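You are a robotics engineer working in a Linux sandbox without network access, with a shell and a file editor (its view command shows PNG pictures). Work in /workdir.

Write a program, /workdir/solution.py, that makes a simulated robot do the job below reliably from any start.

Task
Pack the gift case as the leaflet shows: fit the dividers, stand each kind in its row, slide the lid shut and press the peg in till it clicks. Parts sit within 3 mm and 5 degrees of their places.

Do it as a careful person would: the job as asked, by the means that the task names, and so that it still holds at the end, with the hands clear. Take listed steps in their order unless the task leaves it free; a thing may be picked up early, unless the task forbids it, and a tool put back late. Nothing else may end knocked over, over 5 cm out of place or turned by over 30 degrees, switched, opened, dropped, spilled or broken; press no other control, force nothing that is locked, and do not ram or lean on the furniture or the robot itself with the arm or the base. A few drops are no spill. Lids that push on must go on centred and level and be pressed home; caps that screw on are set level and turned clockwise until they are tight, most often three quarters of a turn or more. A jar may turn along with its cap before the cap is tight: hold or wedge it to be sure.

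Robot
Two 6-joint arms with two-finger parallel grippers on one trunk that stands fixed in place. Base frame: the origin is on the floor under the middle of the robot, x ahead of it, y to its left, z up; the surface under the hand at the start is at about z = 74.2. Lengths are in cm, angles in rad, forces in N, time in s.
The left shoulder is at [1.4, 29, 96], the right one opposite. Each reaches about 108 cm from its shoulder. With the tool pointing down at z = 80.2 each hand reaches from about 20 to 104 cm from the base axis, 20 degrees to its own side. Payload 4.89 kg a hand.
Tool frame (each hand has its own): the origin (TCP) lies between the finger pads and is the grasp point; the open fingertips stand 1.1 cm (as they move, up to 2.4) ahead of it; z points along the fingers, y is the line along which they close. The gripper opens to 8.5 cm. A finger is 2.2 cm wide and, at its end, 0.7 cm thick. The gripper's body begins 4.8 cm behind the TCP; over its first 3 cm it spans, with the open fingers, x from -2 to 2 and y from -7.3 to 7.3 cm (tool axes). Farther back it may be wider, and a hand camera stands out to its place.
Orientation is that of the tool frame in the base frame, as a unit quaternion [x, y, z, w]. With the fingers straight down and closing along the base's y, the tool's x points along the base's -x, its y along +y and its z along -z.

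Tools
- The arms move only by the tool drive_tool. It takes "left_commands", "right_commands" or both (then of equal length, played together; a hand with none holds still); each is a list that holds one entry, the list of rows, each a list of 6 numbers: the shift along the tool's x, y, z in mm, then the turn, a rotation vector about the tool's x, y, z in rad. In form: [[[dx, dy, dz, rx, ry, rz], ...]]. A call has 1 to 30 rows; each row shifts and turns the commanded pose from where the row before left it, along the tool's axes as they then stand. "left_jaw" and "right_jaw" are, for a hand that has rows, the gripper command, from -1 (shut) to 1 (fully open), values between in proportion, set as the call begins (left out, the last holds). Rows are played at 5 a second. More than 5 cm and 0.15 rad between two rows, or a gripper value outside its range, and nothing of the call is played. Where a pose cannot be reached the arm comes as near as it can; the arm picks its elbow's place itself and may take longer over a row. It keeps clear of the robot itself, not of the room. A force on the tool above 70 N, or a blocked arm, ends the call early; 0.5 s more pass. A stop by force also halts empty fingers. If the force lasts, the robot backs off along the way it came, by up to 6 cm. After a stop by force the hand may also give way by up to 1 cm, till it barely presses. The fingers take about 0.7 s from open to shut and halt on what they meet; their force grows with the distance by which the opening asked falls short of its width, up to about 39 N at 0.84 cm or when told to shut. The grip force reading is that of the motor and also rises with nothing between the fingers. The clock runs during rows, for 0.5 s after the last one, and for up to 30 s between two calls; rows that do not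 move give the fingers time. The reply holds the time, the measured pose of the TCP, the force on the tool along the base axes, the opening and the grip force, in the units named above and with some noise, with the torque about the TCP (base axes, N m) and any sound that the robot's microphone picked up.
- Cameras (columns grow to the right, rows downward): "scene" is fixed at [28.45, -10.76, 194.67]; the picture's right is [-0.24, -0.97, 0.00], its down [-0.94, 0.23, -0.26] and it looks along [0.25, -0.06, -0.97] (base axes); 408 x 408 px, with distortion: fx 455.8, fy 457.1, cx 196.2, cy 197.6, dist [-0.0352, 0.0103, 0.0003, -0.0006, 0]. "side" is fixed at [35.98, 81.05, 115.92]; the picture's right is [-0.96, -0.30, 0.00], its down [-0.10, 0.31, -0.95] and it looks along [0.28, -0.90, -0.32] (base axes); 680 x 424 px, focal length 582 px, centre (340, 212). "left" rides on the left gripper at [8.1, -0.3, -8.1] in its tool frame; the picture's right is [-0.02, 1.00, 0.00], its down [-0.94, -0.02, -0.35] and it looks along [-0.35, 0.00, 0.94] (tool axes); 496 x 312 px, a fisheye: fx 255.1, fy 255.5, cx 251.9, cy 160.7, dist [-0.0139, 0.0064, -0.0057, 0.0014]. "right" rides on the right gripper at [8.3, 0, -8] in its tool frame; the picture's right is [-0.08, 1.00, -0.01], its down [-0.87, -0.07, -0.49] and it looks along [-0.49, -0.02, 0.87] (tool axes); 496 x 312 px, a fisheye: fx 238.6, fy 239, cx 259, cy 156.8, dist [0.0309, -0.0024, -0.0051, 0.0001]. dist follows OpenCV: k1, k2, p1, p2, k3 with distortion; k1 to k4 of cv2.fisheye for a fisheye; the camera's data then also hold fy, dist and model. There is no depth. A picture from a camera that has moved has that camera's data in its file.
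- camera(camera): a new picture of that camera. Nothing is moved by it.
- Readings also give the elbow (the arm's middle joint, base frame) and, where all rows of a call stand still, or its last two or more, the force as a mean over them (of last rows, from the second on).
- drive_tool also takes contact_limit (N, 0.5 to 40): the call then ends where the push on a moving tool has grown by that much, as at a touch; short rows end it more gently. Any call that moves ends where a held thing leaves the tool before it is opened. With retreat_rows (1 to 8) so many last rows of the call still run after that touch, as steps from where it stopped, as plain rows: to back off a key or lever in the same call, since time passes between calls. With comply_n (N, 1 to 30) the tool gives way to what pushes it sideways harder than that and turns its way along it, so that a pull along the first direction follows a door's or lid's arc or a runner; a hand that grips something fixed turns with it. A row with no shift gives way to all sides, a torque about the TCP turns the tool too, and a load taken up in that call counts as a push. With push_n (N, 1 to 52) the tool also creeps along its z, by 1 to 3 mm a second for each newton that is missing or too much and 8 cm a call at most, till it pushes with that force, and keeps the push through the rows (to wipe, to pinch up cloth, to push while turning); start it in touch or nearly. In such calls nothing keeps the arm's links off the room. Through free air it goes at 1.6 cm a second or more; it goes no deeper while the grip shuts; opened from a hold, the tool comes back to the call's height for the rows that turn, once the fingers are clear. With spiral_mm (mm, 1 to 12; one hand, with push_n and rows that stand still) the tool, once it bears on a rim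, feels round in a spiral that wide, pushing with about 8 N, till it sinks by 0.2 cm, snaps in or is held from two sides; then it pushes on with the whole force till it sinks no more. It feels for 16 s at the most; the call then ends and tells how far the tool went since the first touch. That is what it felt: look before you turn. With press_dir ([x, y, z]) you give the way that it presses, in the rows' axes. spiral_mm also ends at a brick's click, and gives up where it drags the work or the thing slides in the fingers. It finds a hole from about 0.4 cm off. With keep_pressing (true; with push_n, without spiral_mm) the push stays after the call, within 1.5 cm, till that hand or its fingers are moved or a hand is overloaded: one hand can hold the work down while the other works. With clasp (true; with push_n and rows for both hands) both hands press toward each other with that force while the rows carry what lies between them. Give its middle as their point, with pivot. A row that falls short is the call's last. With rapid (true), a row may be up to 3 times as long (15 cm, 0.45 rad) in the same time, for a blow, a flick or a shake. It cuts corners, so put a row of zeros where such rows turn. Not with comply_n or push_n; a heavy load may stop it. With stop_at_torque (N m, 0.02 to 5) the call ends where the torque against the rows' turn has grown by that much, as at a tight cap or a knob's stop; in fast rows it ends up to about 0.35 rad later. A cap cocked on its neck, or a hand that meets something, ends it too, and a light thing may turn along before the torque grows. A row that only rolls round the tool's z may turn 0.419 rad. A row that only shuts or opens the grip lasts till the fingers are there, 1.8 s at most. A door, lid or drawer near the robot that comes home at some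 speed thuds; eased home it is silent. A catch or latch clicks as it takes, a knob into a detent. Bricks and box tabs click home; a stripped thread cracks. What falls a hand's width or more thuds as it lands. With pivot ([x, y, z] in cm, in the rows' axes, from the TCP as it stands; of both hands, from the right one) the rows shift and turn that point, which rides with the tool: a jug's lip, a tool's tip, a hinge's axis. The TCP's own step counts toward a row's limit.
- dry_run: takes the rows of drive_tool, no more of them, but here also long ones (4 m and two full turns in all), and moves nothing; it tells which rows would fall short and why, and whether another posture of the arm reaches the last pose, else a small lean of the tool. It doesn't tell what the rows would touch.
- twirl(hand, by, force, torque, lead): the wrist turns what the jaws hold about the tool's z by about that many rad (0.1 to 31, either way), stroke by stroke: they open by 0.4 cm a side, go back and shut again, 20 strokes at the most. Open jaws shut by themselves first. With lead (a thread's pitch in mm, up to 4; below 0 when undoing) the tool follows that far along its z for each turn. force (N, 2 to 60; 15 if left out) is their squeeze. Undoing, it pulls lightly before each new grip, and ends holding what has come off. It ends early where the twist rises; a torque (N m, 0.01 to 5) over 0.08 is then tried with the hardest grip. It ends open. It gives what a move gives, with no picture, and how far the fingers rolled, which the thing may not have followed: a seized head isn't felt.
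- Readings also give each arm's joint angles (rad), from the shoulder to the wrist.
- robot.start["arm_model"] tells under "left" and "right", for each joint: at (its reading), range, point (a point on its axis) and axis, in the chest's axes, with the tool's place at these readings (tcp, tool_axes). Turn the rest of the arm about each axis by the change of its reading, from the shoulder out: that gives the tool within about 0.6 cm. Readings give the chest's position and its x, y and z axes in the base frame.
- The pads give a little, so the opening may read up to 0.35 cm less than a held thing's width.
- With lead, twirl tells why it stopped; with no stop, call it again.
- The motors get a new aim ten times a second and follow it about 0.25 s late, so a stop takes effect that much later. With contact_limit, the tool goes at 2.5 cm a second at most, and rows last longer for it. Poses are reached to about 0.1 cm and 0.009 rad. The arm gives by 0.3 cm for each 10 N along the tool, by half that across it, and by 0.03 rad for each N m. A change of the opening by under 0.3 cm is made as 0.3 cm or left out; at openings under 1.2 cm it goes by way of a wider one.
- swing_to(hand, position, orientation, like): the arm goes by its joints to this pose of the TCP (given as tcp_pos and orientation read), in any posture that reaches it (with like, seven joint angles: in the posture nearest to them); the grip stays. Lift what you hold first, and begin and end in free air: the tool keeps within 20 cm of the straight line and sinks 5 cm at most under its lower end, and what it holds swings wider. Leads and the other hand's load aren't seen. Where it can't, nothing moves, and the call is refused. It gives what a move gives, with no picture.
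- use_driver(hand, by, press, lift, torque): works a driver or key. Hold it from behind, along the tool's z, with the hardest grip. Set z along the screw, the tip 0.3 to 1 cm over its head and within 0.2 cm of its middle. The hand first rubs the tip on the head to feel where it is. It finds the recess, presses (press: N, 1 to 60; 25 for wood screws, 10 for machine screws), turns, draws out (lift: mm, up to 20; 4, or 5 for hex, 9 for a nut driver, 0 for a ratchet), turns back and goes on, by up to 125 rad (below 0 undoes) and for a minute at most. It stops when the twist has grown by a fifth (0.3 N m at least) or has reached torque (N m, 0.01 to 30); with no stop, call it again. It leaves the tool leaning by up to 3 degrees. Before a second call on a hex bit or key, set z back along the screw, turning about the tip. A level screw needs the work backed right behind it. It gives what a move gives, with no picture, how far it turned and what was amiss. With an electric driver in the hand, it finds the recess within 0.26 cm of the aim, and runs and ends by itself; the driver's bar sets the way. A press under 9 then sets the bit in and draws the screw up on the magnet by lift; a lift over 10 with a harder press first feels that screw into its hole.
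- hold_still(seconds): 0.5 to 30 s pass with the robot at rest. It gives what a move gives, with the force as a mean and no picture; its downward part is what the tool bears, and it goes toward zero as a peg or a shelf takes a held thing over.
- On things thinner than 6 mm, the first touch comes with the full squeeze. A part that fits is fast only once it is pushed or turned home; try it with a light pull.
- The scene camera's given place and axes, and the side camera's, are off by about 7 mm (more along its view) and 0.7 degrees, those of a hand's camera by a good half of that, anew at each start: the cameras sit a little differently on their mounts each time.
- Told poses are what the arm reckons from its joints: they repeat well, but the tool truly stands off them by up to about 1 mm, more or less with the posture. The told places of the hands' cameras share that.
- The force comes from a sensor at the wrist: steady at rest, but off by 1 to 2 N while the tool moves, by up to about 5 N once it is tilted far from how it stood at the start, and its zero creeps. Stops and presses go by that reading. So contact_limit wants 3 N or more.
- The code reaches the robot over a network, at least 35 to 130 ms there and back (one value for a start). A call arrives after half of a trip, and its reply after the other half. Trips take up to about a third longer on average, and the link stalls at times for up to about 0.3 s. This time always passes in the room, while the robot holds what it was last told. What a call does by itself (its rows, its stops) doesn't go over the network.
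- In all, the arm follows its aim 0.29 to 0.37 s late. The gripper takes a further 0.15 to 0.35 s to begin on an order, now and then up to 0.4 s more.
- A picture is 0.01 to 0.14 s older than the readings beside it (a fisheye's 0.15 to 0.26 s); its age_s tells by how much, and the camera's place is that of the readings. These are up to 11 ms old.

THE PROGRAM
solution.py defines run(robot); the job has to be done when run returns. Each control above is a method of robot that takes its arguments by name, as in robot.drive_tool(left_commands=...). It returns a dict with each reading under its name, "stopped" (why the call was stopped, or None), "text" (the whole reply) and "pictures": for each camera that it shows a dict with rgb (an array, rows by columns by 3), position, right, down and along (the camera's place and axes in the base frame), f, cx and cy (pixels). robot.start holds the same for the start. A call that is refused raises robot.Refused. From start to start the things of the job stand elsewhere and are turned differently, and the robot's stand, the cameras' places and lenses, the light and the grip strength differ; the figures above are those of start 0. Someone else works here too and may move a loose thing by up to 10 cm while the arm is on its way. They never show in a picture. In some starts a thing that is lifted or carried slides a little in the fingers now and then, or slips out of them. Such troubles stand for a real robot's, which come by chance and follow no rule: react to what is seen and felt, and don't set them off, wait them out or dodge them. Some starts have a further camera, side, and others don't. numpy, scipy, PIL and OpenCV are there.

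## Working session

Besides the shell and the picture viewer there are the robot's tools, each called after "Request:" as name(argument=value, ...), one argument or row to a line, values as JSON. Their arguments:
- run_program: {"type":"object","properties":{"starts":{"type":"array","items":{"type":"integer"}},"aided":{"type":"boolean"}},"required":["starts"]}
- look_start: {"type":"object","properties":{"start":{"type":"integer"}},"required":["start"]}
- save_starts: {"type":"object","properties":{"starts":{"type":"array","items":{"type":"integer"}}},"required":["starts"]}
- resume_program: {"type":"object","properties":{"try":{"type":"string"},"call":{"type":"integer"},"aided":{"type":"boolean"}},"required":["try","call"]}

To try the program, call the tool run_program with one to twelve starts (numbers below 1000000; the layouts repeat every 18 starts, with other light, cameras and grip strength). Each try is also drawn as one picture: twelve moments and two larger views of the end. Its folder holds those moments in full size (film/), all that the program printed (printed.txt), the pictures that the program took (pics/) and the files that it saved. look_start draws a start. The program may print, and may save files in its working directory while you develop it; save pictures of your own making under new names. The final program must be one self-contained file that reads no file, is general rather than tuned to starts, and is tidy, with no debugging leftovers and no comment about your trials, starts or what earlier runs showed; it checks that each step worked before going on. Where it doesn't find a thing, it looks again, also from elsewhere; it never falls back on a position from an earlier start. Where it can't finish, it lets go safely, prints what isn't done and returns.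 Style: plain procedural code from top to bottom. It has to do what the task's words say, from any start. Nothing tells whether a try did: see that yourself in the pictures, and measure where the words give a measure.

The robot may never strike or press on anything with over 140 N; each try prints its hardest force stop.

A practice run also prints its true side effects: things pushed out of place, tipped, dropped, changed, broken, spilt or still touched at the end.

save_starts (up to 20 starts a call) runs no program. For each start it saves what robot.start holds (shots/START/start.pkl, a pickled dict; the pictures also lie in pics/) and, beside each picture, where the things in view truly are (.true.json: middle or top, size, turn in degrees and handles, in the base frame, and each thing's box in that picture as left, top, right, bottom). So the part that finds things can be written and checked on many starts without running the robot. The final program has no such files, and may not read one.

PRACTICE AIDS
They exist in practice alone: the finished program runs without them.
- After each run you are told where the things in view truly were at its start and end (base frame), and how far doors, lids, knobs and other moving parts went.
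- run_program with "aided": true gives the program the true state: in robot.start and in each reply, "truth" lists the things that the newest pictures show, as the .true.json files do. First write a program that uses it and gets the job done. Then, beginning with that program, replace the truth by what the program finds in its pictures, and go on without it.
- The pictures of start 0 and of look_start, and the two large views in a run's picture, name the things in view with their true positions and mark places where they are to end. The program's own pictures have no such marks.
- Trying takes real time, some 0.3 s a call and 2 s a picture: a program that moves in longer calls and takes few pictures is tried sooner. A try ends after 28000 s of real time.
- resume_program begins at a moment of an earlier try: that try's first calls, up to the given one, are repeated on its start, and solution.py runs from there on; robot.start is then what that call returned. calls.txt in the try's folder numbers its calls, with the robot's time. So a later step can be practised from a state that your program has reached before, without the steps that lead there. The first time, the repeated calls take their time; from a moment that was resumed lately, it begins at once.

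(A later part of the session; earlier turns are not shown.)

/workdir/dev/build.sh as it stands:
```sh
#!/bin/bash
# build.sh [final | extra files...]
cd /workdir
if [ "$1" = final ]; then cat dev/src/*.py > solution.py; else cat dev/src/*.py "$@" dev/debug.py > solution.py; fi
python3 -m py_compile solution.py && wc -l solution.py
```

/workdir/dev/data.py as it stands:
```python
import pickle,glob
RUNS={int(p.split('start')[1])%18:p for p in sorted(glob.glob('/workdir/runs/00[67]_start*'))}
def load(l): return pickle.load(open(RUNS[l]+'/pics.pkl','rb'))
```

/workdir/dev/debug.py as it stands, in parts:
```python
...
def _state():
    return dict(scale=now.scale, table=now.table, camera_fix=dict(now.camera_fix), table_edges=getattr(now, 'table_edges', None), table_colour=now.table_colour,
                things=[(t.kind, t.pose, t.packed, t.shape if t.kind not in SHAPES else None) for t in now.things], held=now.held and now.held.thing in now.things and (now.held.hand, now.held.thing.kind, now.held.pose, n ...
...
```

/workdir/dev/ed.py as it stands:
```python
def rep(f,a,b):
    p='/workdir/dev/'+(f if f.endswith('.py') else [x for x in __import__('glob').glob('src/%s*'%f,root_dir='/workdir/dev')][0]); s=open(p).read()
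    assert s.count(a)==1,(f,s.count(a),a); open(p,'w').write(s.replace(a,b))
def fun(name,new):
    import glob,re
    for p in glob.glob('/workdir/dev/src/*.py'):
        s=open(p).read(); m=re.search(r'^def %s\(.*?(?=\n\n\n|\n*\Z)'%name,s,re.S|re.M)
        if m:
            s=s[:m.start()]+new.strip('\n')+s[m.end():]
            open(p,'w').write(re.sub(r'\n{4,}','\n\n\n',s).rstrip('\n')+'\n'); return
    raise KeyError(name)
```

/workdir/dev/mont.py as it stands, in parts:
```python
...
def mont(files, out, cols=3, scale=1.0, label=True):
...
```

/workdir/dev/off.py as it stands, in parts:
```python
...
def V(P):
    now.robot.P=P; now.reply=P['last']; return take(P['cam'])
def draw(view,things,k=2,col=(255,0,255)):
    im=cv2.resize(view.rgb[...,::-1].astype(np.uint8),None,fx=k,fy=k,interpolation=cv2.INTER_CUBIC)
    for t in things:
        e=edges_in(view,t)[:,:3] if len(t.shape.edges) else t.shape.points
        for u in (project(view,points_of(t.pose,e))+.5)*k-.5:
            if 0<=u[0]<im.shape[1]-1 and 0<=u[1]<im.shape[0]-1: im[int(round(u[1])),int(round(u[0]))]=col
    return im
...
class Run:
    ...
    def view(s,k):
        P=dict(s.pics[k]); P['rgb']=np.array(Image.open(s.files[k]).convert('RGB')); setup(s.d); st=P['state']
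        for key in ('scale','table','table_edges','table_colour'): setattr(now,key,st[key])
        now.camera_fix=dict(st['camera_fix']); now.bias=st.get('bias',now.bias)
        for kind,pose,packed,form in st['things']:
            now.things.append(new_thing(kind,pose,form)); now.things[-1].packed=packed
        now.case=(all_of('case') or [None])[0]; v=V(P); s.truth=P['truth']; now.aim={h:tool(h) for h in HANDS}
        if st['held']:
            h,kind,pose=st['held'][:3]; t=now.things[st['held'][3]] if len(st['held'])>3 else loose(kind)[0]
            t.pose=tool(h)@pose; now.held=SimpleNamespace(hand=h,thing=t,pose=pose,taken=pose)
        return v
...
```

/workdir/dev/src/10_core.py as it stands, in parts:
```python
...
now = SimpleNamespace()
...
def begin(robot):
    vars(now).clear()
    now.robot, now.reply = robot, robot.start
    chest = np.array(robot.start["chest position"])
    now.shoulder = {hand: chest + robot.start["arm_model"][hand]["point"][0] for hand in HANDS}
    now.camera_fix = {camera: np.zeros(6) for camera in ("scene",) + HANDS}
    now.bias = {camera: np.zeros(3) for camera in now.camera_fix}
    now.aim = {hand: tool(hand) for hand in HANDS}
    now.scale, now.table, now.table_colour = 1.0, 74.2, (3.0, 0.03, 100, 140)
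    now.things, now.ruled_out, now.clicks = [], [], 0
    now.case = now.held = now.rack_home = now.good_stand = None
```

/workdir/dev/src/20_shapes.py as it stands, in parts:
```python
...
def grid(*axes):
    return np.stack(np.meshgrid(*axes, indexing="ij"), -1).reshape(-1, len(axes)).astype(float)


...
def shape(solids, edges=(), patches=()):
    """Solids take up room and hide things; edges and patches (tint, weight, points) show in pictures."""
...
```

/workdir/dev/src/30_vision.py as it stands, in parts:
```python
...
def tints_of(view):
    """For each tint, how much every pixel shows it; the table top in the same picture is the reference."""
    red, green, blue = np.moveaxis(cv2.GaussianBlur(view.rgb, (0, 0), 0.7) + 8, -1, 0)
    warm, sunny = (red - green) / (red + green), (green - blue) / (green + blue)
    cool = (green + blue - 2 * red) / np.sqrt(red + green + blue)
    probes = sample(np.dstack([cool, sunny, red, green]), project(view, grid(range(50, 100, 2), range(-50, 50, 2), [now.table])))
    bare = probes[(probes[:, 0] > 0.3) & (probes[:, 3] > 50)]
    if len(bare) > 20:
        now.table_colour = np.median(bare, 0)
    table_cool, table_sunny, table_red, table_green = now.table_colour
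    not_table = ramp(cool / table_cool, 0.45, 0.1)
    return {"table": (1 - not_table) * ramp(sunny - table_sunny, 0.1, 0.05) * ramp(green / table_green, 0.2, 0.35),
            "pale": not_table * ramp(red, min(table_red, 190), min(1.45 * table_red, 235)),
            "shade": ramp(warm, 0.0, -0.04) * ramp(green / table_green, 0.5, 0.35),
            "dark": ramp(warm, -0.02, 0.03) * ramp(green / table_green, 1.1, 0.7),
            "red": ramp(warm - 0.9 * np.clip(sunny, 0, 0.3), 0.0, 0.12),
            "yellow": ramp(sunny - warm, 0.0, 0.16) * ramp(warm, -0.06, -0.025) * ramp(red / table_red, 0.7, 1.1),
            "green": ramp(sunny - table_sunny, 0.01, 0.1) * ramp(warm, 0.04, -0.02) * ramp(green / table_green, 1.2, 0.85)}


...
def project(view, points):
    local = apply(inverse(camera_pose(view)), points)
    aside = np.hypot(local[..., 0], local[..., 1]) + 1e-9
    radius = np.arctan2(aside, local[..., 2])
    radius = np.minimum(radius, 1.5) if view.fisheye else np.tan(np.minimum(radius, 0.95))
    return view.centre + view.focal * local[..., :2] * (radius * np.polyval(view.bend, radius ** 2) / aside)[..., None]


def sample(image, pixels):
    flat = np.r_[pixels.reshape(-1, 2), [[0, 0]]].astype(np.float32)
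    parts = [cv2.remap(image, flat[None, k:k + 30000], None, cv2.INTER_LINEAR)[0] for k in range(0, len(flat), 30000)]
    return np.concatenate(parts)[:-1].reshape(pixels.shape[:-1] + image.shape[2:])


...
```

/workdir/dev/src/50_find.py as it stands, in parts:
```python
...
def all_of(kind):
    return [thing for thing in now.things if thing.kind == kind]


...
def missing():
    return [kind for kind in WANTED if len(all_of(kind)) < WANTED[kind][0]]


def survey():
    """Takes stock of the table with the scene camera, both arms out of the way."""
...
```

```bash
cd /workdir && cat dev/t18.py dev/t20.py dev/x4.py dev/resume.py dev/mont.py
```

```text
# survey over saved starts
exec(open('/workdir/dev/off.py').read())
import json
park=lambda *a:None
_admit=admit
def admit(c): CAND.extend(c); _admit(c)
for n in map(int,sys.argv[1:]):
    st=pickle.load(open(f'shots/{n}/start.pkl','rb')); T=json.load(open(f'shots/{n}/pics/000_scene.true.json'))['things']; d=dict(start=st,truth=T)
    setup(d); P=dict(st['pictures']['scene'],cam='scene',last=st); V(P); t0=time.time(); CAND=[]
    c=tru(d,'case')[0]; find_case(); s='%d case %.1f'%(n,length((middle_of(now.case)-c['centre'])[:2]))
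    now.scale=SC[n%18]; now.table=c['foot_top_z'][0]; case=now.case; case.pose=shift(*c['centre'][:2],now.table)@turn(z=np.radians(c['yaw']))@spot(-.312)
    view,si=take('scene'),new_thing('case',case.pose); match(view,si,3.5); solve([edge_hits(view,si,2)],case,case.pose,(),1,['scene'])
    survey()
    err=lambda t:min([length((middle_of(t)-u['centre'])[:2]) for u in tru(d,t.kind)],default=99)
    for k in ['lid',*ROWS,'peg']:
        good=[t.score for t in all_of(k) if err(t)<1.5]; bad=['%.2f(%.0f,%.0f)'%(t.score,*t.pose[:2,3]) for t in all_of(k) if err(t)>=1.5]
        near=max([t.score for t in CAND if t.kind==k and min(length((middle_of(t)-u['centre'])[:2]) for u in T)>3],default=0)
        s+=' | %s %d %.2f/%.2f'%(k[:3],len(good),min(good,default=0),near)+(' BAD %s'%bad if bad else '')
    print(s,'|',*['%s %.1f'%(k[:4],all_of(k)[0].score if all_of(k) else 0) for k in ('leaflet','rack')],'%.0fs'%(time.time()-t0),flush=True)
# offline rehearsal of the job logic with the motions stubbed out
__name__='x'; src=open('/workdir/dev/t12.py').read(); exec(src[:src.index('def seats')])
survey=look_into_case=look_at_dividers=park=travel=close_on=set_opening=lambda *a,**k:None
def fetch(t,g): plan_for(t,g); now.h=t
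def set_down(p): OUT.append('relay %s %s->%s'%(now.h.kind,now.h.pose[:2,3].round(),p[:2,3].round())); now.h.pose=p
_drag=drag
def move(h,*g,**k): now.last=g[-1]
def tool(h): return getattr(now,'last',parking_place(h) if hasattr(now,'table') else np.eye(4))
def drag(t,p): OUT.append('drag %s %s %.0f'%(t.kind,(p-t.pose)[:2,3],np.degrees(wrap(heading(p)-heading(t.pose))))); _drag(t,p)
def rehearse():
    try:
        for kind in ORDER:
            for seat in seats(kind):
                arrange_case(); t=choose(kind,now.case.pose@seat); t.pose=now.case.pose@seat; t.packed=True
        tidy_up()
    except Trouble as e: OUT.append('FAIL %s'%e)
for l in sys.argv[1:]:
    l=int(l); world(l%18); OUT=[]; t0=time.time()
    if l>=18:
        rg=np.random.default_rng(l); c=now.case; c.pose=c.pose@turn(z=rg.integers(4)*np.pi/2)
        for t in all_of('peg')+all_of('lid'): m=shift(*middle_of(t)); t.pose=m@turn(z=rg.uniform(0,6.3) if t.kind=='peg' else rg.integers(4)*np.pi/2)@inverse(m)@t.pose
    rehearse(); print(l,'; '.join(OUT),'%.0fs'%(time.time()-t0),flush=True)
def true_divs(): return [u for u in _TR['t'] if 'divider' in u['name']]
def run(robot):
    begin(robot); get_bearings(); rg=np.random.default_rng(int(abs(robot.start['left_tcp_pos'][0])*1000))
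    steps=[(k,s) for k in DIVIDER_END for s in seats(k)]; n=int(rg.integers(4))
    for k,s in steps[:n]: pack(k,s)
    kind,seat=steps[n]; goal=now.case.pose@seat; t=choose(kind,goal); rack=all_of('rack')[0]
    for trial in range(5):
        fetch(t,goal); hand=now.held.hand; h=rg.uniform(0,4)
        move(hand,shift(*rg.normal(0,.08)*t.pose[:2,1],h)@now.aim[hand]); now.held=None
        move(hand,shift(z=2)@now.aim[hand],step=.4,width=2.5); move(hand,within_reach(hand,shift(z=6)@now.aim[hand])); take(hand)
        known=[middle_of(o) for o in now.things if o.kind in DIVIDER_END and o is not t]
        u=max(true_divs(),key=lambda u:min(length(c-u['centre']) for c in known))
        log('DROP',n,kind,h+3.3,apply(inverse(rack.pose),middle_of(t))/now.scale,'->',apply(inverse(rack.pose),u['centre'])/now.scale,u['tilt'],u['yaw']-np.degrees(heading(rack.pose)),np.array(u['foot_top_z'])-now.table)
        if u['foot_top_z'][0]-now.table>1.2 or u['tilt']>6:
            top=points_of(rack.pose,[0,0,RACK_FLOOR+DIVIDER_TOP])[0]; hand=nearest_hand(top); out=top-now.shoulder[hand]
            yaw=wrap(2*(heading(rack.pose)-np.arctan2(out[1],out[0]))+np.pi)/2; k0=len(_PICS)
            for d,b,a in [(11,-1,0),(14,-9,0),(14,7,0),(14,-1,9),(14,-1,-9)]: look_at(hand,top,d,yaw,back=b,aside=a)
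            park(*HANDS); take('scene'); log('PICS',k0,len(_PICS)-1,now.things.index(t))
        if u['tilt']>6: break
        t.pose=shift(*u['centre'][:2],u['foot_top_z'][0])@turn(z=np.radians(u['yaw']))
# usage: resume.py RUN PIC -> writes dev/x_state.py (defines restore(robot)); prints the call number
exec(open('/workdir/dev/off.py').read())
import base64,zlib
R=Run(sys.argv[1]); k=int(sys.argv[2]); st=dict(R.pics[k]['state']); st['start']={a:R.d['start'][a] for a in ('arm_model','chest position')}
open('/workdir/dev/x_state.py','w').write('''
def restore(robot):
    import base64, zlib, pickle
    st = pickle.loads(zlib.decompress(base64.b64decode(%r)))
    robot.start.update(st['start']); begin(robot)
    for key in ('scale', 'table', 'table_edges', 'table_colour', 'camera_fix', 'bias'): setattr(now, key, st[key])
    for kind, pose, packed, form in st['things']:
        now.things.append(new_thing(kind, pose, form)); now.things[-1].packed = packed
    now.case = all_of('case')[0]; now.aim = {h: tool(h) for h in HANDS}
'''%base64.b64encode(zlib.compress(pickle.dumps(st))))
print('call',[int(l.split()[0]) for l in open(R.path+'/calls.txt') if 'camera' in l][k]-1)
import cv2, numpy as np, sys
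def mont(files, out, cols=3, scale=1.0, label=True):
    ims=[]
    for f in files:
        im=cv2.imread(f) if isinstance(f,str) else f
        if im is None: continue
        im=cv2.resize(im,None,fx=scale,fy=scale,interpolation=cv2.INTER_CUBIC)
        if label and isinstance(f,str): cv2.putText(im,f[-34:],(3,14),0,0.45,(0,255,255),1)
        ims.append(im)
    h=max(i.shape[0] for i in ims); w=max(i.shape[1] for i in ims)
    rows=(len(ims)+cols-1)//cols
    M=np.zeros((rows*h,cols*w,3),np.uint8)
    for k,i in enumerate(ims): M[k//cols*h:k//cols*h+i.shape[0],k%cols*w:k%cols*w+i.shape[1]]=i
    cv2.imwrite(out,M)
if __name__=='__main__':
    mont(sys.argv[4:],sys.argv[1],int(sys.argv[2]),float(sys.argv[3]))
```

```bash
cd /workdir && cp -r dev/src dev/src_bak5 && cat > dev/t21.py <<'EOF'
exec(open('/workdir/dev/off.py').read())
park=lambda *a:None
ims=[]
for name,k in [('017_start28',17),('017_start32',17),('015_start11',21),('015_start8',84)]:
    R=Run(name); v=R.view(k); print(name,v.camera,now.table_colour)
    survey(); print(' '.join('%s(%.0f,%.0f|%.1f)' % (t.kind[:4], *t.pose[:2, 3], t.score or t.shape.size) for t in now.things if not t.packed), 'missing', missing())
    ims+= [draw(v,all_of('clutter'),1), cv2.cvtColor(np.uint8(255*v.tints['table']),cv2.COLOR_GRAY2BGR), cv2.cvtColor(np.uint8(255*v.tints['pale']),cv2.COLOR_GRAY2BGR)]
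mont(ims,'v/a.png',6,0.8)
EOF
python3 dev/t21.py
```

```text
017_start28 scene [  0.56   0.05 129.38 141.49]
case(67,-41|17.5) lid(63,-75|4.0) leaf(97,-50|3.1) rack(84,-18|2.4) long(87,-22|10.7) long(85,-19|10.7) long(83,-17|10.7) long(81,-14|10.7) tin(52,-31|3.2) jar(72,-8|3.2) tin(83,8|3.1) jar(48,-54|3.0) bott(30,-64|2.5) jar(101,-34|2.4) bott(46,-40|2.3) tin(104,-19|2.2) bott(93,-41|2.2) peg(42,-47|3.1) clut(42,-61|5.1) clut(72,-103|6.6) clut(71,-27|4.8) clut(76,-8|2.4) clut(82,-34|5.8) clut(94,-4|19.5) clut(95,-25|17.4) clut(83,3|4.4) clut(88,8|3.9) clut(97,-38|5.2) missing []
017_start32 scene [  0.84   0.04 147.63 166.29]
case(65,6|17.5) lid(83,-27|4.0) leaf(93,29|3.0) rack(76,29|2.2) long(81,27|10.7) long(78,29|10.7) long(75,30|10.7) long(72,32|10.7) jar(54,-25|3.3) jar(51,25|3.1) tin(50,34|3.0) tin(82,5|3.0) tin(61,25|2.9) jar(60,32|2.8) bott(48,3|2.7) bott(48,-32|2.6) bott(58,-15|2.6) peg(68,-30|3.3) clut(53,22|2.5) clut(55,34|4.6) clut(57,28|3.4) clut(59,-32|5.1) clut(68,34|8.4) clut(69,43|6.8) clut(80,-0|4.5) clut(83,44|7.6) clut(84,25|9.5) clut(88,15|9.4) clut(110,-50|4.7) missing []
015_start11 scene [  2.51   0.01 122.6  152.98]
case(69,1|17.5) rack(77,34|12.0) shor(79,34|9.8) long(72,34|10.7) long(76,34|10.7) shor(82,34|9.8) lid(100,-22|3.9) leaf(103,20|3.0) jar(72,-42|3.3) tin(55,-15|3.3) tin(58,-24|3.2) jar(55,27|3.1) tin(64,19|3.0) bott(60,-32|2.8) bott(51,15|2.5) jar(84,15|2.5) bott(51,40|2.5) peg(67,-20|3.0) clut(68,-32|3.2) clut(118,-40|10.7) missing []
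015_start8 scene [  3.67  -0.03 123.75 157.95]
case(67,1|17.5) rack(77,28|12.0) leaf(95,21|3.4) peg(52,-31|3.0) clut(56,-36|4.2) clut(103,-57|9.6) missing []
```

View /workdir/v/a.png

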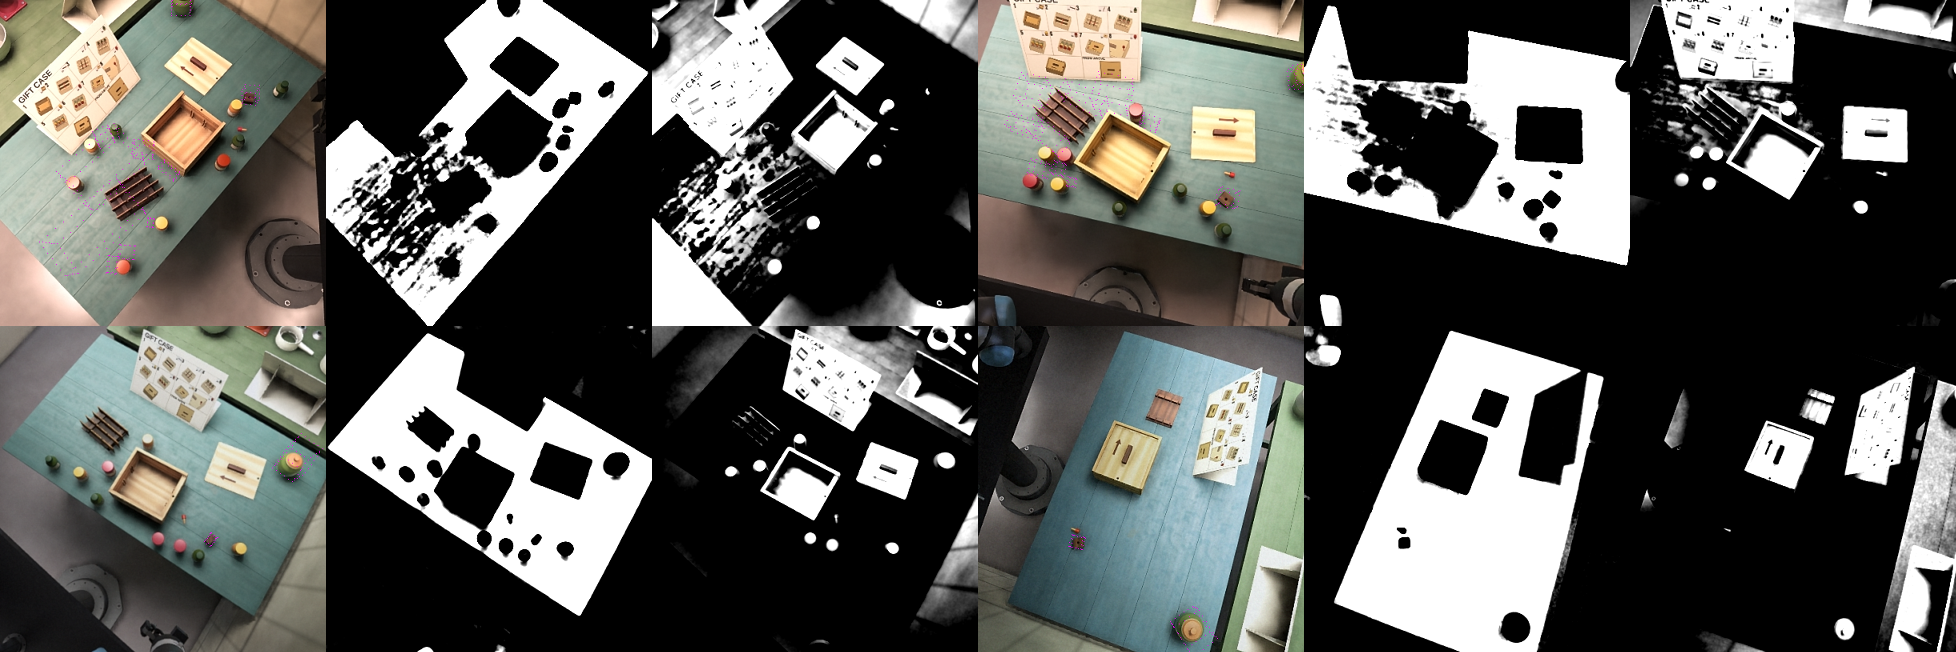

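```bash
cd /workdir && cat > /tmp/e.py <<'EOF'
exec(open('/workdir/dev/ed.py').read())
rep('30','''    red, green, blue = np.moveaxis(cv2.GaussianBlur(view.rgb, (0, 0), 0.7) + 8, -1, 0)
''','''    colours = cv2.GaussianBlur(view.rgb, (0, 0), 0.7) + 8
    on_table = project(view, grid(range(50, 100, 2), range(-50, 50, 2), [now.table]))
    if view.camera not in now.balance:
        # The table is the coolest colour about; a warm cast that would make it grey is taken out.
        red, green, blue = sample(colours, on_table).T
        now.balance[view.camera] = np.clip(np.percentile([1, *2 * red[green > 50] / (green + blue)[green > 50]], 25) / 0.86, 1, 1.25)
    red, green, blue = np.moveaxis(np.minimum(colours * now.balance[view.camera] ** np.array([0, 1, 1]), 263, dtype=np.float32), -1, 0)
''')
rep('30','''project(view, grid(range(50, 100, 2), range(-50, 50, 2), [now.table])))
    bare''','''on_table)
    bare''')
rep('10','''    now.things, now.ruled_out, now.clicks = [], [], 0''','''    now.things, now.ruled_out, now.balance, now.clicks = [], [], {}, 0''')
rep('debug.py','''table_colour=now.table_colour,''','''table_colour=now.table_colour, balance=dict(now.balance),''')
rep('off.py','''        now.camera_fix=dict(st['camera_fix']);''','''        if 'balance' in st: now.balance=dict(st['balance'])
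        else:
            k0=[p['cam'] for p in s.pics].index(P['cam']); V(dict(s.pics[k0],rgb=np.array(Image.open(s.files[k0]).convert('RGB'))))
        now.camera_fix=dict(st['camera_fix']);''')
rep('resume.py',"""'camera_fix', 'bias'): setattr(now, key, st[key])""","""'camera_fix', 'bias', 'balance'): setattr(now, key, st.get(key, {}))""")
EOF
python3 /tmp/e.py; sed -i 's/print(name,v.camera,now.table_colour)/print(name,v.camera,now.table_colour,now.balance)/' dev/t21.py; python3 dev/t21.py
```

```text
017_start28 scene [  2.11   0.05 140.8  170.07] {'scene': np.float64(1.1313739384329597)}
case(67,-41|17.5) lid(63,-75|4.0) leaf(99,-47|3.0) rack(84,-18|2.4) long(87,-22|10.7) long(85,-19|10.7) long(83,-17|10.7) long(81,-14|10.7) jar(72,-8|3.4) tin(83,8|3.2) tin(52,-31|3.2) jar(48,-54|3.1) bott(93,-41|2.6) jar(101,-34|2.5) bott(30,-64|2.5) bott(46,-40|2.4) tin(104,-19|2.2) peg(42,-47|3.1) clut(42,-61|4.8) clut(72,-103|6.2) clut(93,-74|12.3) missing []
017_start32 scene [  2.16   0.04 154.44 187.58] {'scene': np.float64(1.1036820189897405)}
case(65,6|17.5) lid(83,-27|4.0) leaf(93,28|3.1) rack(77,30|2.2) long(82,28|10.7) long(78,30|10.7) long(75,31|10.7) long(72,33|10.7) jar(54,-25|3.3) jar(51,25|3.3) tin(61,25|3.1) tin(50,34|3.1) jar(60,32|3.1) tin(82,5|2.9) bott(58,-15|2.9) bott(48,3|2.8) bott(48,-32|2.7) peg(68,-30|3.3) clut(59,-32|4.3) clut(110,-50|4.7) missing []
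015_start11 scene [  2.51   0.01 122.6  152.98] {'scene': np.float64(1.0)}
case(69,1|17.5) rack(77,34|12.0) shor(79,34|9.8) long(72,34|10.7) long(76,34|10.7) shor(82,34|9.8) lid(100,-22|3.9) leaf(103,20|3.0) jar(72,-42|3.3) tin(55,-15|3.3) tin(58,-24|3.2) jar(55,27|3.1) tin(64,19|3.0) bott(60,-32|2.8) bott(51,15|2.5) jar(84,15|2.5) bott(51,40|2.5) peg(67,-20|3.0) clut(68,-32|3.2) clut(118,-40|10.7) missing []
015_start8 scene [  3.67  -0.03 123.75 157.95] {'scene': np.float64(1.0)}
case(67,1|17.5) rack(77,28|12.0) leaf(95,21|3.4) peg(52,-31|3.0) clut(56,-36|4.2) clut(103,-57|9.6) missing []
```

View /workdir/v/a.png

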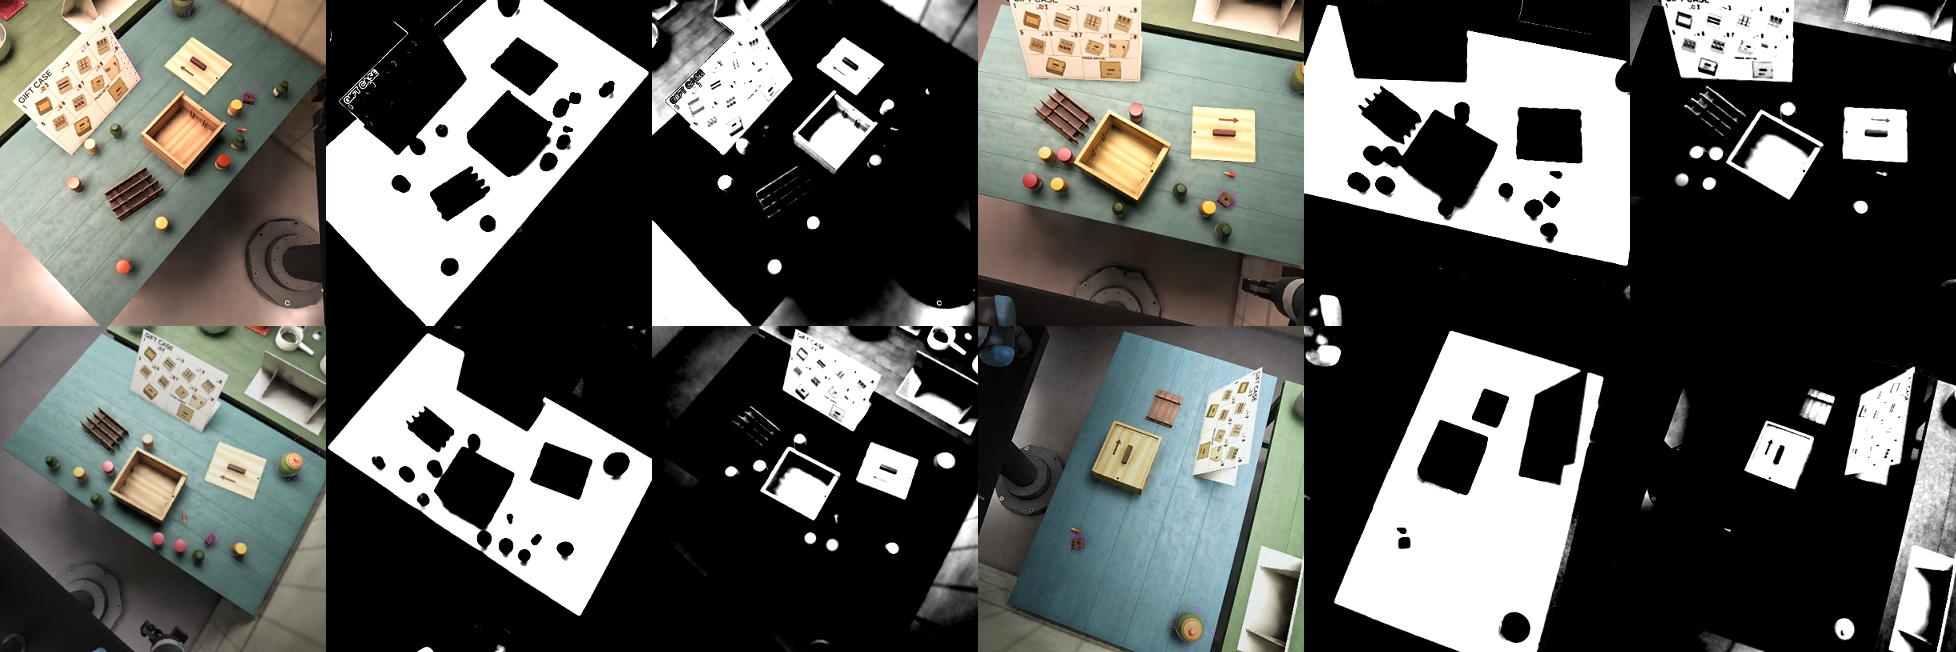

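```bash
cd /workdir && (python3 dev/t18.py $(seq 0 28) > v/r1.txt 2>&1 &  python3 dev/t18.py $(seq 29 36) 45 $(seq 100 119) > v/r2.txt 2>&1; wait); cat v/r1.txt v/r2.txt | cut -c1-175
```

```text
0 case 0.7 | lid 0 0.00/1.92 | bot 1 2.75/1.18 | jar 3 3.11/0.00 | tin 2 2.82/1.88 | peg 0 0.00/0.02 | leaf 3.3 rack 2.3 6s
1 case 0.9 | lid 1 3.86/2.43 | bot 2 2.46/1.54 | jar 3 2.44/1.26 | tin 3 2.91/1.13 | peg 1 3.11/0.00 | leaf 2.9 rack 2.3 6s
2 case 1.5 | lid 1 4.07/2.09 | bot 3 2.39/1.12 | jar 3 3.20/1.31 | tin 3 3.05/0.58 | peg 1 3.07/1.44 | leaf 3.2 rack 2.3 8s
3 case 0.7 | lid 1 4.05/2.27 | bot 3 2.65/1.68 | jar 3 3.21/1.35 | tin 3 2.74/2.06 | peg 1 2.96/2.05 | leaf 3.1 rack 1.9 7s
4 case 1.5 | lid 1 4.02/2.50 | bot 3 2.63/1.54 | jar 2 3.23/1.26 | tin 3 3.14/1.93 | peg 1 3.21/1.91 | leaf 3.0 rack 2.2 7s
5 case 0.8 | lid 1 4.04/2.31 | bot 2 2.72/1.51 | jar 3 3.03/1.34 | tin 3 3.11/1.77 | peg 1 2.80/1.94 | leaf 2.8 rack 2.3 6s
6 case 0.6 | lid 1 4.02/2.26 | bot 3 2.57/1.51 | jar 3 3.19/1.84 | tin 2 3.21/0.74 | peg 1 3.23/2.58 | leaf 3.3 rack 2.0 7s
7 case 0.9 | lid 1 4.09/2.31 | bot 2 2.70/1.67 | jar 2 3.16/1.62 | tin 2 3.08/1.39 | peg 1 3.26/1.90 | leaf 3.4 rack 2.1 7s
8 case 3.1 | lid 1 4.09/2.21 | bot 3 2.43/1.49 | jar 3 3.13/1.61 | tin 3 2.57/1.38 | peg 1 2.96/1.09 | leaf 3.4 rack 1.7 7s
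9 case 1.6 | lid 1 4.03/2.27 | bot 3 2.67/1.48 | jar 3 2.67/1.38 | tin 2 3.13/2.05 BAD ['2.11(73,52)'] | peg 1 3.12/1.75 | leaf 2.8 rack 2.1 7s
10 case 1.0 | lid 1 3.29/2.39 | bot 3 2.33/1.55 | jar 3 2.51/1.68 | tin 3 2.68/1.63 | peg 1 2.95/2.56 | leaf 3.1 rack 2.1 7s
11 case 2.5 | lid 1 3.89/2.27 | bot 3 2.23/1.65 | jar 3 2.46/1.37 | tin 2 3.05/1.43 | peg 1 2.94/2.04 | leaf 3.0 rack 2.0 7s
12 case 0.3 | lid 1 3.75/2.62 | bot 3 2.31/1.25 | jar 3 3.08/1.39 | tin 3 3.10/1.67 | peg 1 2.99/1.69 | leaf 3.5 rack 1.9 7s
13 case 1.8 | lid 1 4.06/2.27 | bot 3 1.98/1.48 | jar 3 2.98/1.48 | tin 2 2.89/1.64 BAD ['2.62(61,-55)'] | peg 0 0.00/2.05 | leaf 3.0 rack 2.2 7s
14 case 1.0 | lid 1 4.11/2.51 | bot 3 2.41/1.45 | jar 2 3.15/1.24 | tin 3 3.13/1.41 | peg 1 3.15/1.62 | leaf 3.0 rack 2.3 7s
15 case 2.1 | lid 1 4.04/2.40 | bot 3 2.46/1.51 | jar 3 3.31/1.28 | tin 3 3.19/1.67 | peg 1 3.09/1.84 | leaf 3.2 rack 1.7 7s
16 case 2.5 | lid 1 3.96/2.20 | bot 2 2.32/1.79 | jar 3 3.21/1.40 | tin 3 2.23/1.54 | peg 1 3.18/1.80 | leaf 2.4 rack 2.1 7s
17 case 1.1 | lid 1 3.65/2.02 | bot 3 2.23/1.45 | jar 3 3.15/1.89 | tin 3 2.25/1.36 | peg 1 3.01/1.69 | leaf 3.2 rack 2.1 7s
18 case 0.8 | lid 1 3.72/2.09 | bot 2 2.28/1.66 | jar 3 3.28/1.53 | tin 3 3.23/1.50 | peg 1 3.06/1.70 | leaf 3.6 rack 2.3 7s
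19 case 0.1 | lid 1 2.79/2.06 | bot 2 2.34/1.46 | jar 3 2.92/1.47 | tin 3 2.96/1.69 | peg 1 3.08/2.09 | leaf 3.0 rack 2.4 7s
20 case 0.3 | lid 1 4.07/2.31 | bot 3 2.51/1.58 | jar 3 3.08/1.83 | tin 3 2.67/1.58 | peg 1 3.17/1.41 | leaf 3.0 rack 2.2 7s
21 case 1.6 | lid 1 3.86/2.46 | bot 3 2.12/1.56 | jar 3 3.22/1.69 | tin 2 2.93/1.14 | peg 1 3.10/0.00 | leaf 3.1 rack 2.1 7s
22 case 0.8 | lid 1 4.02/2.44 | bot 3 2.60/1.52 | jar 2 2.30/1.44 | tin 3 2.47/1.07 | peg 1 3.02/0.00 | leaf 3.2 rack 2.4 6s
23 case 1.5 | lid 1 4.01/2.21 | bot 2 3.10/1.43 | jar 3 3.21/1.94 | tin 3 2.22/1.48 | peg 0 0.00/1.16 | leaf 3.3 rack 2.2 7s
24 case 0.9 | lid 1 4.04/2.57 | bot 3 2.55/1.69 | jar 3 3.28/1.32 | tin 3 3.15/0.00 | peg 1 3.30/0.82 | leaf 3.2 rack 2.3 7s
25 case 0.6 | lid 1 4.08/2.12 | bot 3 2.72/1.57 | jar 3 3.05/1.23 | tin 3 3.11/1.86 | peg 1 3.27/2.00 | leaf 3.0 rack 1.7 7s
26 case 0.2 | lid 1 3.47/2.25 | bot 3 2.59/1.48 | jar 3 3.34/2.30 | tin 3 3.12/1.57 | peg 1 3.07/1.43 | leaf 3.2 rack 2.3 7s
27 case 2.3 | lid 1 4.07/2.45 | bot 3 2.08/1.59 | jar 3 3.20/1.76 | tin 3 3.03/1.87 | peg 1 3.25/1.88 | leaf 3.0 rack 2.0 7s
28 case 1.8 | lid 1 3.99/2.11 | bot 3 2.31/1.58 | jar 3 2.48/1.45 | tin 3 2.10/1.74 | peg 1 2.89/2.09 | leaf 3.0 rack 2.4 7s
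29 case 0.9 | lid 1 3.64/2.17 | bot 2 2.03/1.61 | jar 2 2.92/2.06 BAD ['2.06(104,30)'] | tin 3 2.60/1.11 | peg 1 2.75/1.66 | leaf 0.0 rack 2.2 7s
30 case 0.8 | lid 1 3.85/2.16 | bot 2 2.40/1.55 | jar 2 3.19/1.70 | tin 2 3.14/1.17 | peg 1 2.75/1.52 | leaf 3.1 rack 2.2 6s
31 case 1.7 | lid 1 4.07/2.32 | bot 3 2.39/1.58 | jar 3 3.07/1.42 | tin 3 3.05/1.75 | peg 1 3.24/1.61 | leaf 2.7 rack 1.9 7s
32 case 1.1 | lid 1 3.98/2.44 | bot 3 2.59/1.60 | jar 3 2.97/1.23 | tin 3 2.75/1.44 | peg 1 3.25/1.15 | leaf 2.8 rack 2.1 6s
33 case 1.9 | lid 1 3.92/2.17 | bot 2 2.72/1.44 BAD ['2.08(89,27)'] | jar 3 2.99/1.87 | tin 2 2.69/1.13 | peg 1 3.15/0.00 | leaf 2.8 rack 2.2 7s
34 case 0.4 | lid 1 4.03/2.16 | bot 2 2.60/1.53 BAD ['2.26(68,24)'] | jar 3 3.12/1.49 | tin 2 3.15/1.94 | peg 0 0.00/2.05 | leaf 3.0 rack 2.3 6s
35 case 1.0 | lid 1 3.96/2.15 | bot 2 2.59/1.37 | jar 3 3.12/1.56 | tin 3 2.65/1.01 | peg 0 0.00/1.91 | leaf 2.0 rack 2.1 7s
36 case 1.4 | lid 1 3.94/1.98 | bot 2 2.39/1.69 | jar 3 2.94/1.41 | tin 2 2.54/1.03 | peg 1 3.03/1.41 | leaf 2.6 rack 2.1 7s
45 case 1.5 | lid 1 4.07/2.23 | bot 3 2.58/1.61 | jar 3 3.23/1.64 | tin 3 3.00/0.75 | peg 1 3.27/1.47 | leaf 2.9 rack 1.9 7s
100 case 1.0 | lid 1 3.50/2.28 | bot 2 2.29/1.74 | jar 3 2.74/1.52 | tin 3 2.20/1.46 | peg 1 2.95/2.31 | leaf 2.8 rack 2.1 7s
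101 case 1.7 | lid 1 3.98/2.16 | bot 2 2.29/1.49 | jar 3 2.95/1.63 | tin 3 3.11/1.50 | peg 1 2.93/1.51 | leaf 3.3 rack 2.4 7s
102 case 0.7 | lid 1 3.99/2.38 | bot 3 2.28/1.46 | jar 3 2.98/1.95 | tin 3 3.21/1.95 | peg 1 3.24/2.07 | leaf 3.4 rack 1.6 7s
103 case 2.2 | lid 1 4.07/2.16 | bot 3 2.53/1.55 | jar 1 3.34/1.48 | tin 3 3.23/1.23 | peg 1 3.04/1.62 | leaf 2.2 rack 2.1 7s
104 case 1.3 | lid 1 4.06/2.23 | bot 3 2.55/1.59 | jar 2 3.05/1.26 | tin 2 2.60/1.57 | peg 1 3.27/0.00 | leaf 3.0 rack 1.1 6s
105 case 0.8 | lid 1 4.04/2.33 | bot 3 2.10/2.04 | jar 3 3.19/0.99 | tin 3 3.06/1.73 | peg 1 3.15/1.42 | leaf 3.4 rack 1.8 6s
106 case 0.2 | lid 1 4.01/2.16 | bot 3 2.64/1.66 | jar 2 3.36/1.37 | tin 3 3.04/1.90 | peg 1 3.25/2.10 | leaf 3.1 rack 2.3 7s
107 case 1.4 | lid 1 4.08/2.52 | bot 3 2.48/1.65 | jar 3 3.32/1.40 | tin 2 2.88/1.49 | peg 0 0.00/1.41 | leaf 3.4 rack 2.1 6s
108 case 0.2 | lid 1 4.09/2.45 | bot 3 2.51/1.96 | jar 3 3.06/2.07 | tin 3 2.87/1.91 | peg 1 3.18/1.66 | leaf 2.7 rack 2.2 7s
109 case 1.5 | lid 1 3.96/2.32 | bot 3 2.54/1.50 | jar 2 3.21/1.79 | tin 3 2.41/1.03 | peg 1 3.01/1.51 | leaf 3.2 rack 2.5 7s
110 case 0.9 | lid 1 4.07/2.28 | bot 3 2.54/1.56 | jar 3 3.04/2.27 | tin 2 3.20/1.97 | peg 1 3.03/1.94 | leaf 3.2 rack 2.2 7s
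111 case 0.7 | lid 1 4.06/2.32 | bot 3 2.19/1.56 | jar 2 3.25/1.34 | tin 2 3.20/1.28 | peg 1 3.25/1.46 | leaf 3.2 rack 2.2 7s
112 case 0.4 | lid 1 4.08/2.35 | bot 3 2.82/1.44 | jar 2 3.18/1.72 | tin 3 3.06/1.51 | peg 1 3.22/0.00 | leaf 3.1 rack 2.3 7s
113 case 1.5 | lid 1 3.96/2.08 | bot 3 2.36/1.54 | jar 3 2.98/1.51 | tin 3 3.06/2.10 | peg 1 3.08/1.79 | leaf 3.2 rack 2.3 7s
114 case 2.5 | lid 1 4.05/2.25 | bot 2 2.81/1.54 | jar 2 3.30/1.60 | tin 3 3.14/1.14 | peg 1 3.11/1.64 | leaf 3.0 rack 2.0 7s
115 case 1.1 | lid 1 4.06/2.22 | bot 3 2.33/1.60 | jar 2 3.31/1.55 | tin 2 3.16/1.22 | peg 1 3.14/1.13 | leaf 3.3 rack 2.1 7s
116 case 2.7 | lid 0 0.00/2.36 | bot 2 2.63/1.44 | jar 3 3.13/1.79 | tin 3 2.82/1.83 | peg 1 2.72/1.61 | leaf 3.0 rack 2.2 7s
117 case 0.9 | lid 1 3.77/2.28 | bot 3 2.43/1.51 | jar 3 2.88/1.80 | tin 3 2.99/0.86 | peg 1 3.05/1.32 | leaf 2.9 rack 1.8 7s
118 case 0.3 | lid 1 4.01/2.33 | bot 3 2.41/1.46 | jar 3 2.82/1.43 | tin 3 2.70/1.76 | peg 1 2.93/1.91 | leaf 3.1 rack 2.3 8s
119 case 0.7 | lid 1 3.98/2.24 | bot 2 2.37/1.67 | jar 2 2.84/1.43 | tin 3 2.75/1.06 | peg 1 2.79/0.00 | leaf 3.0 rack 2.0 6s
```

```bash
cd /workdir && dev/build.sh
```

```text
1666 solution.py
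```

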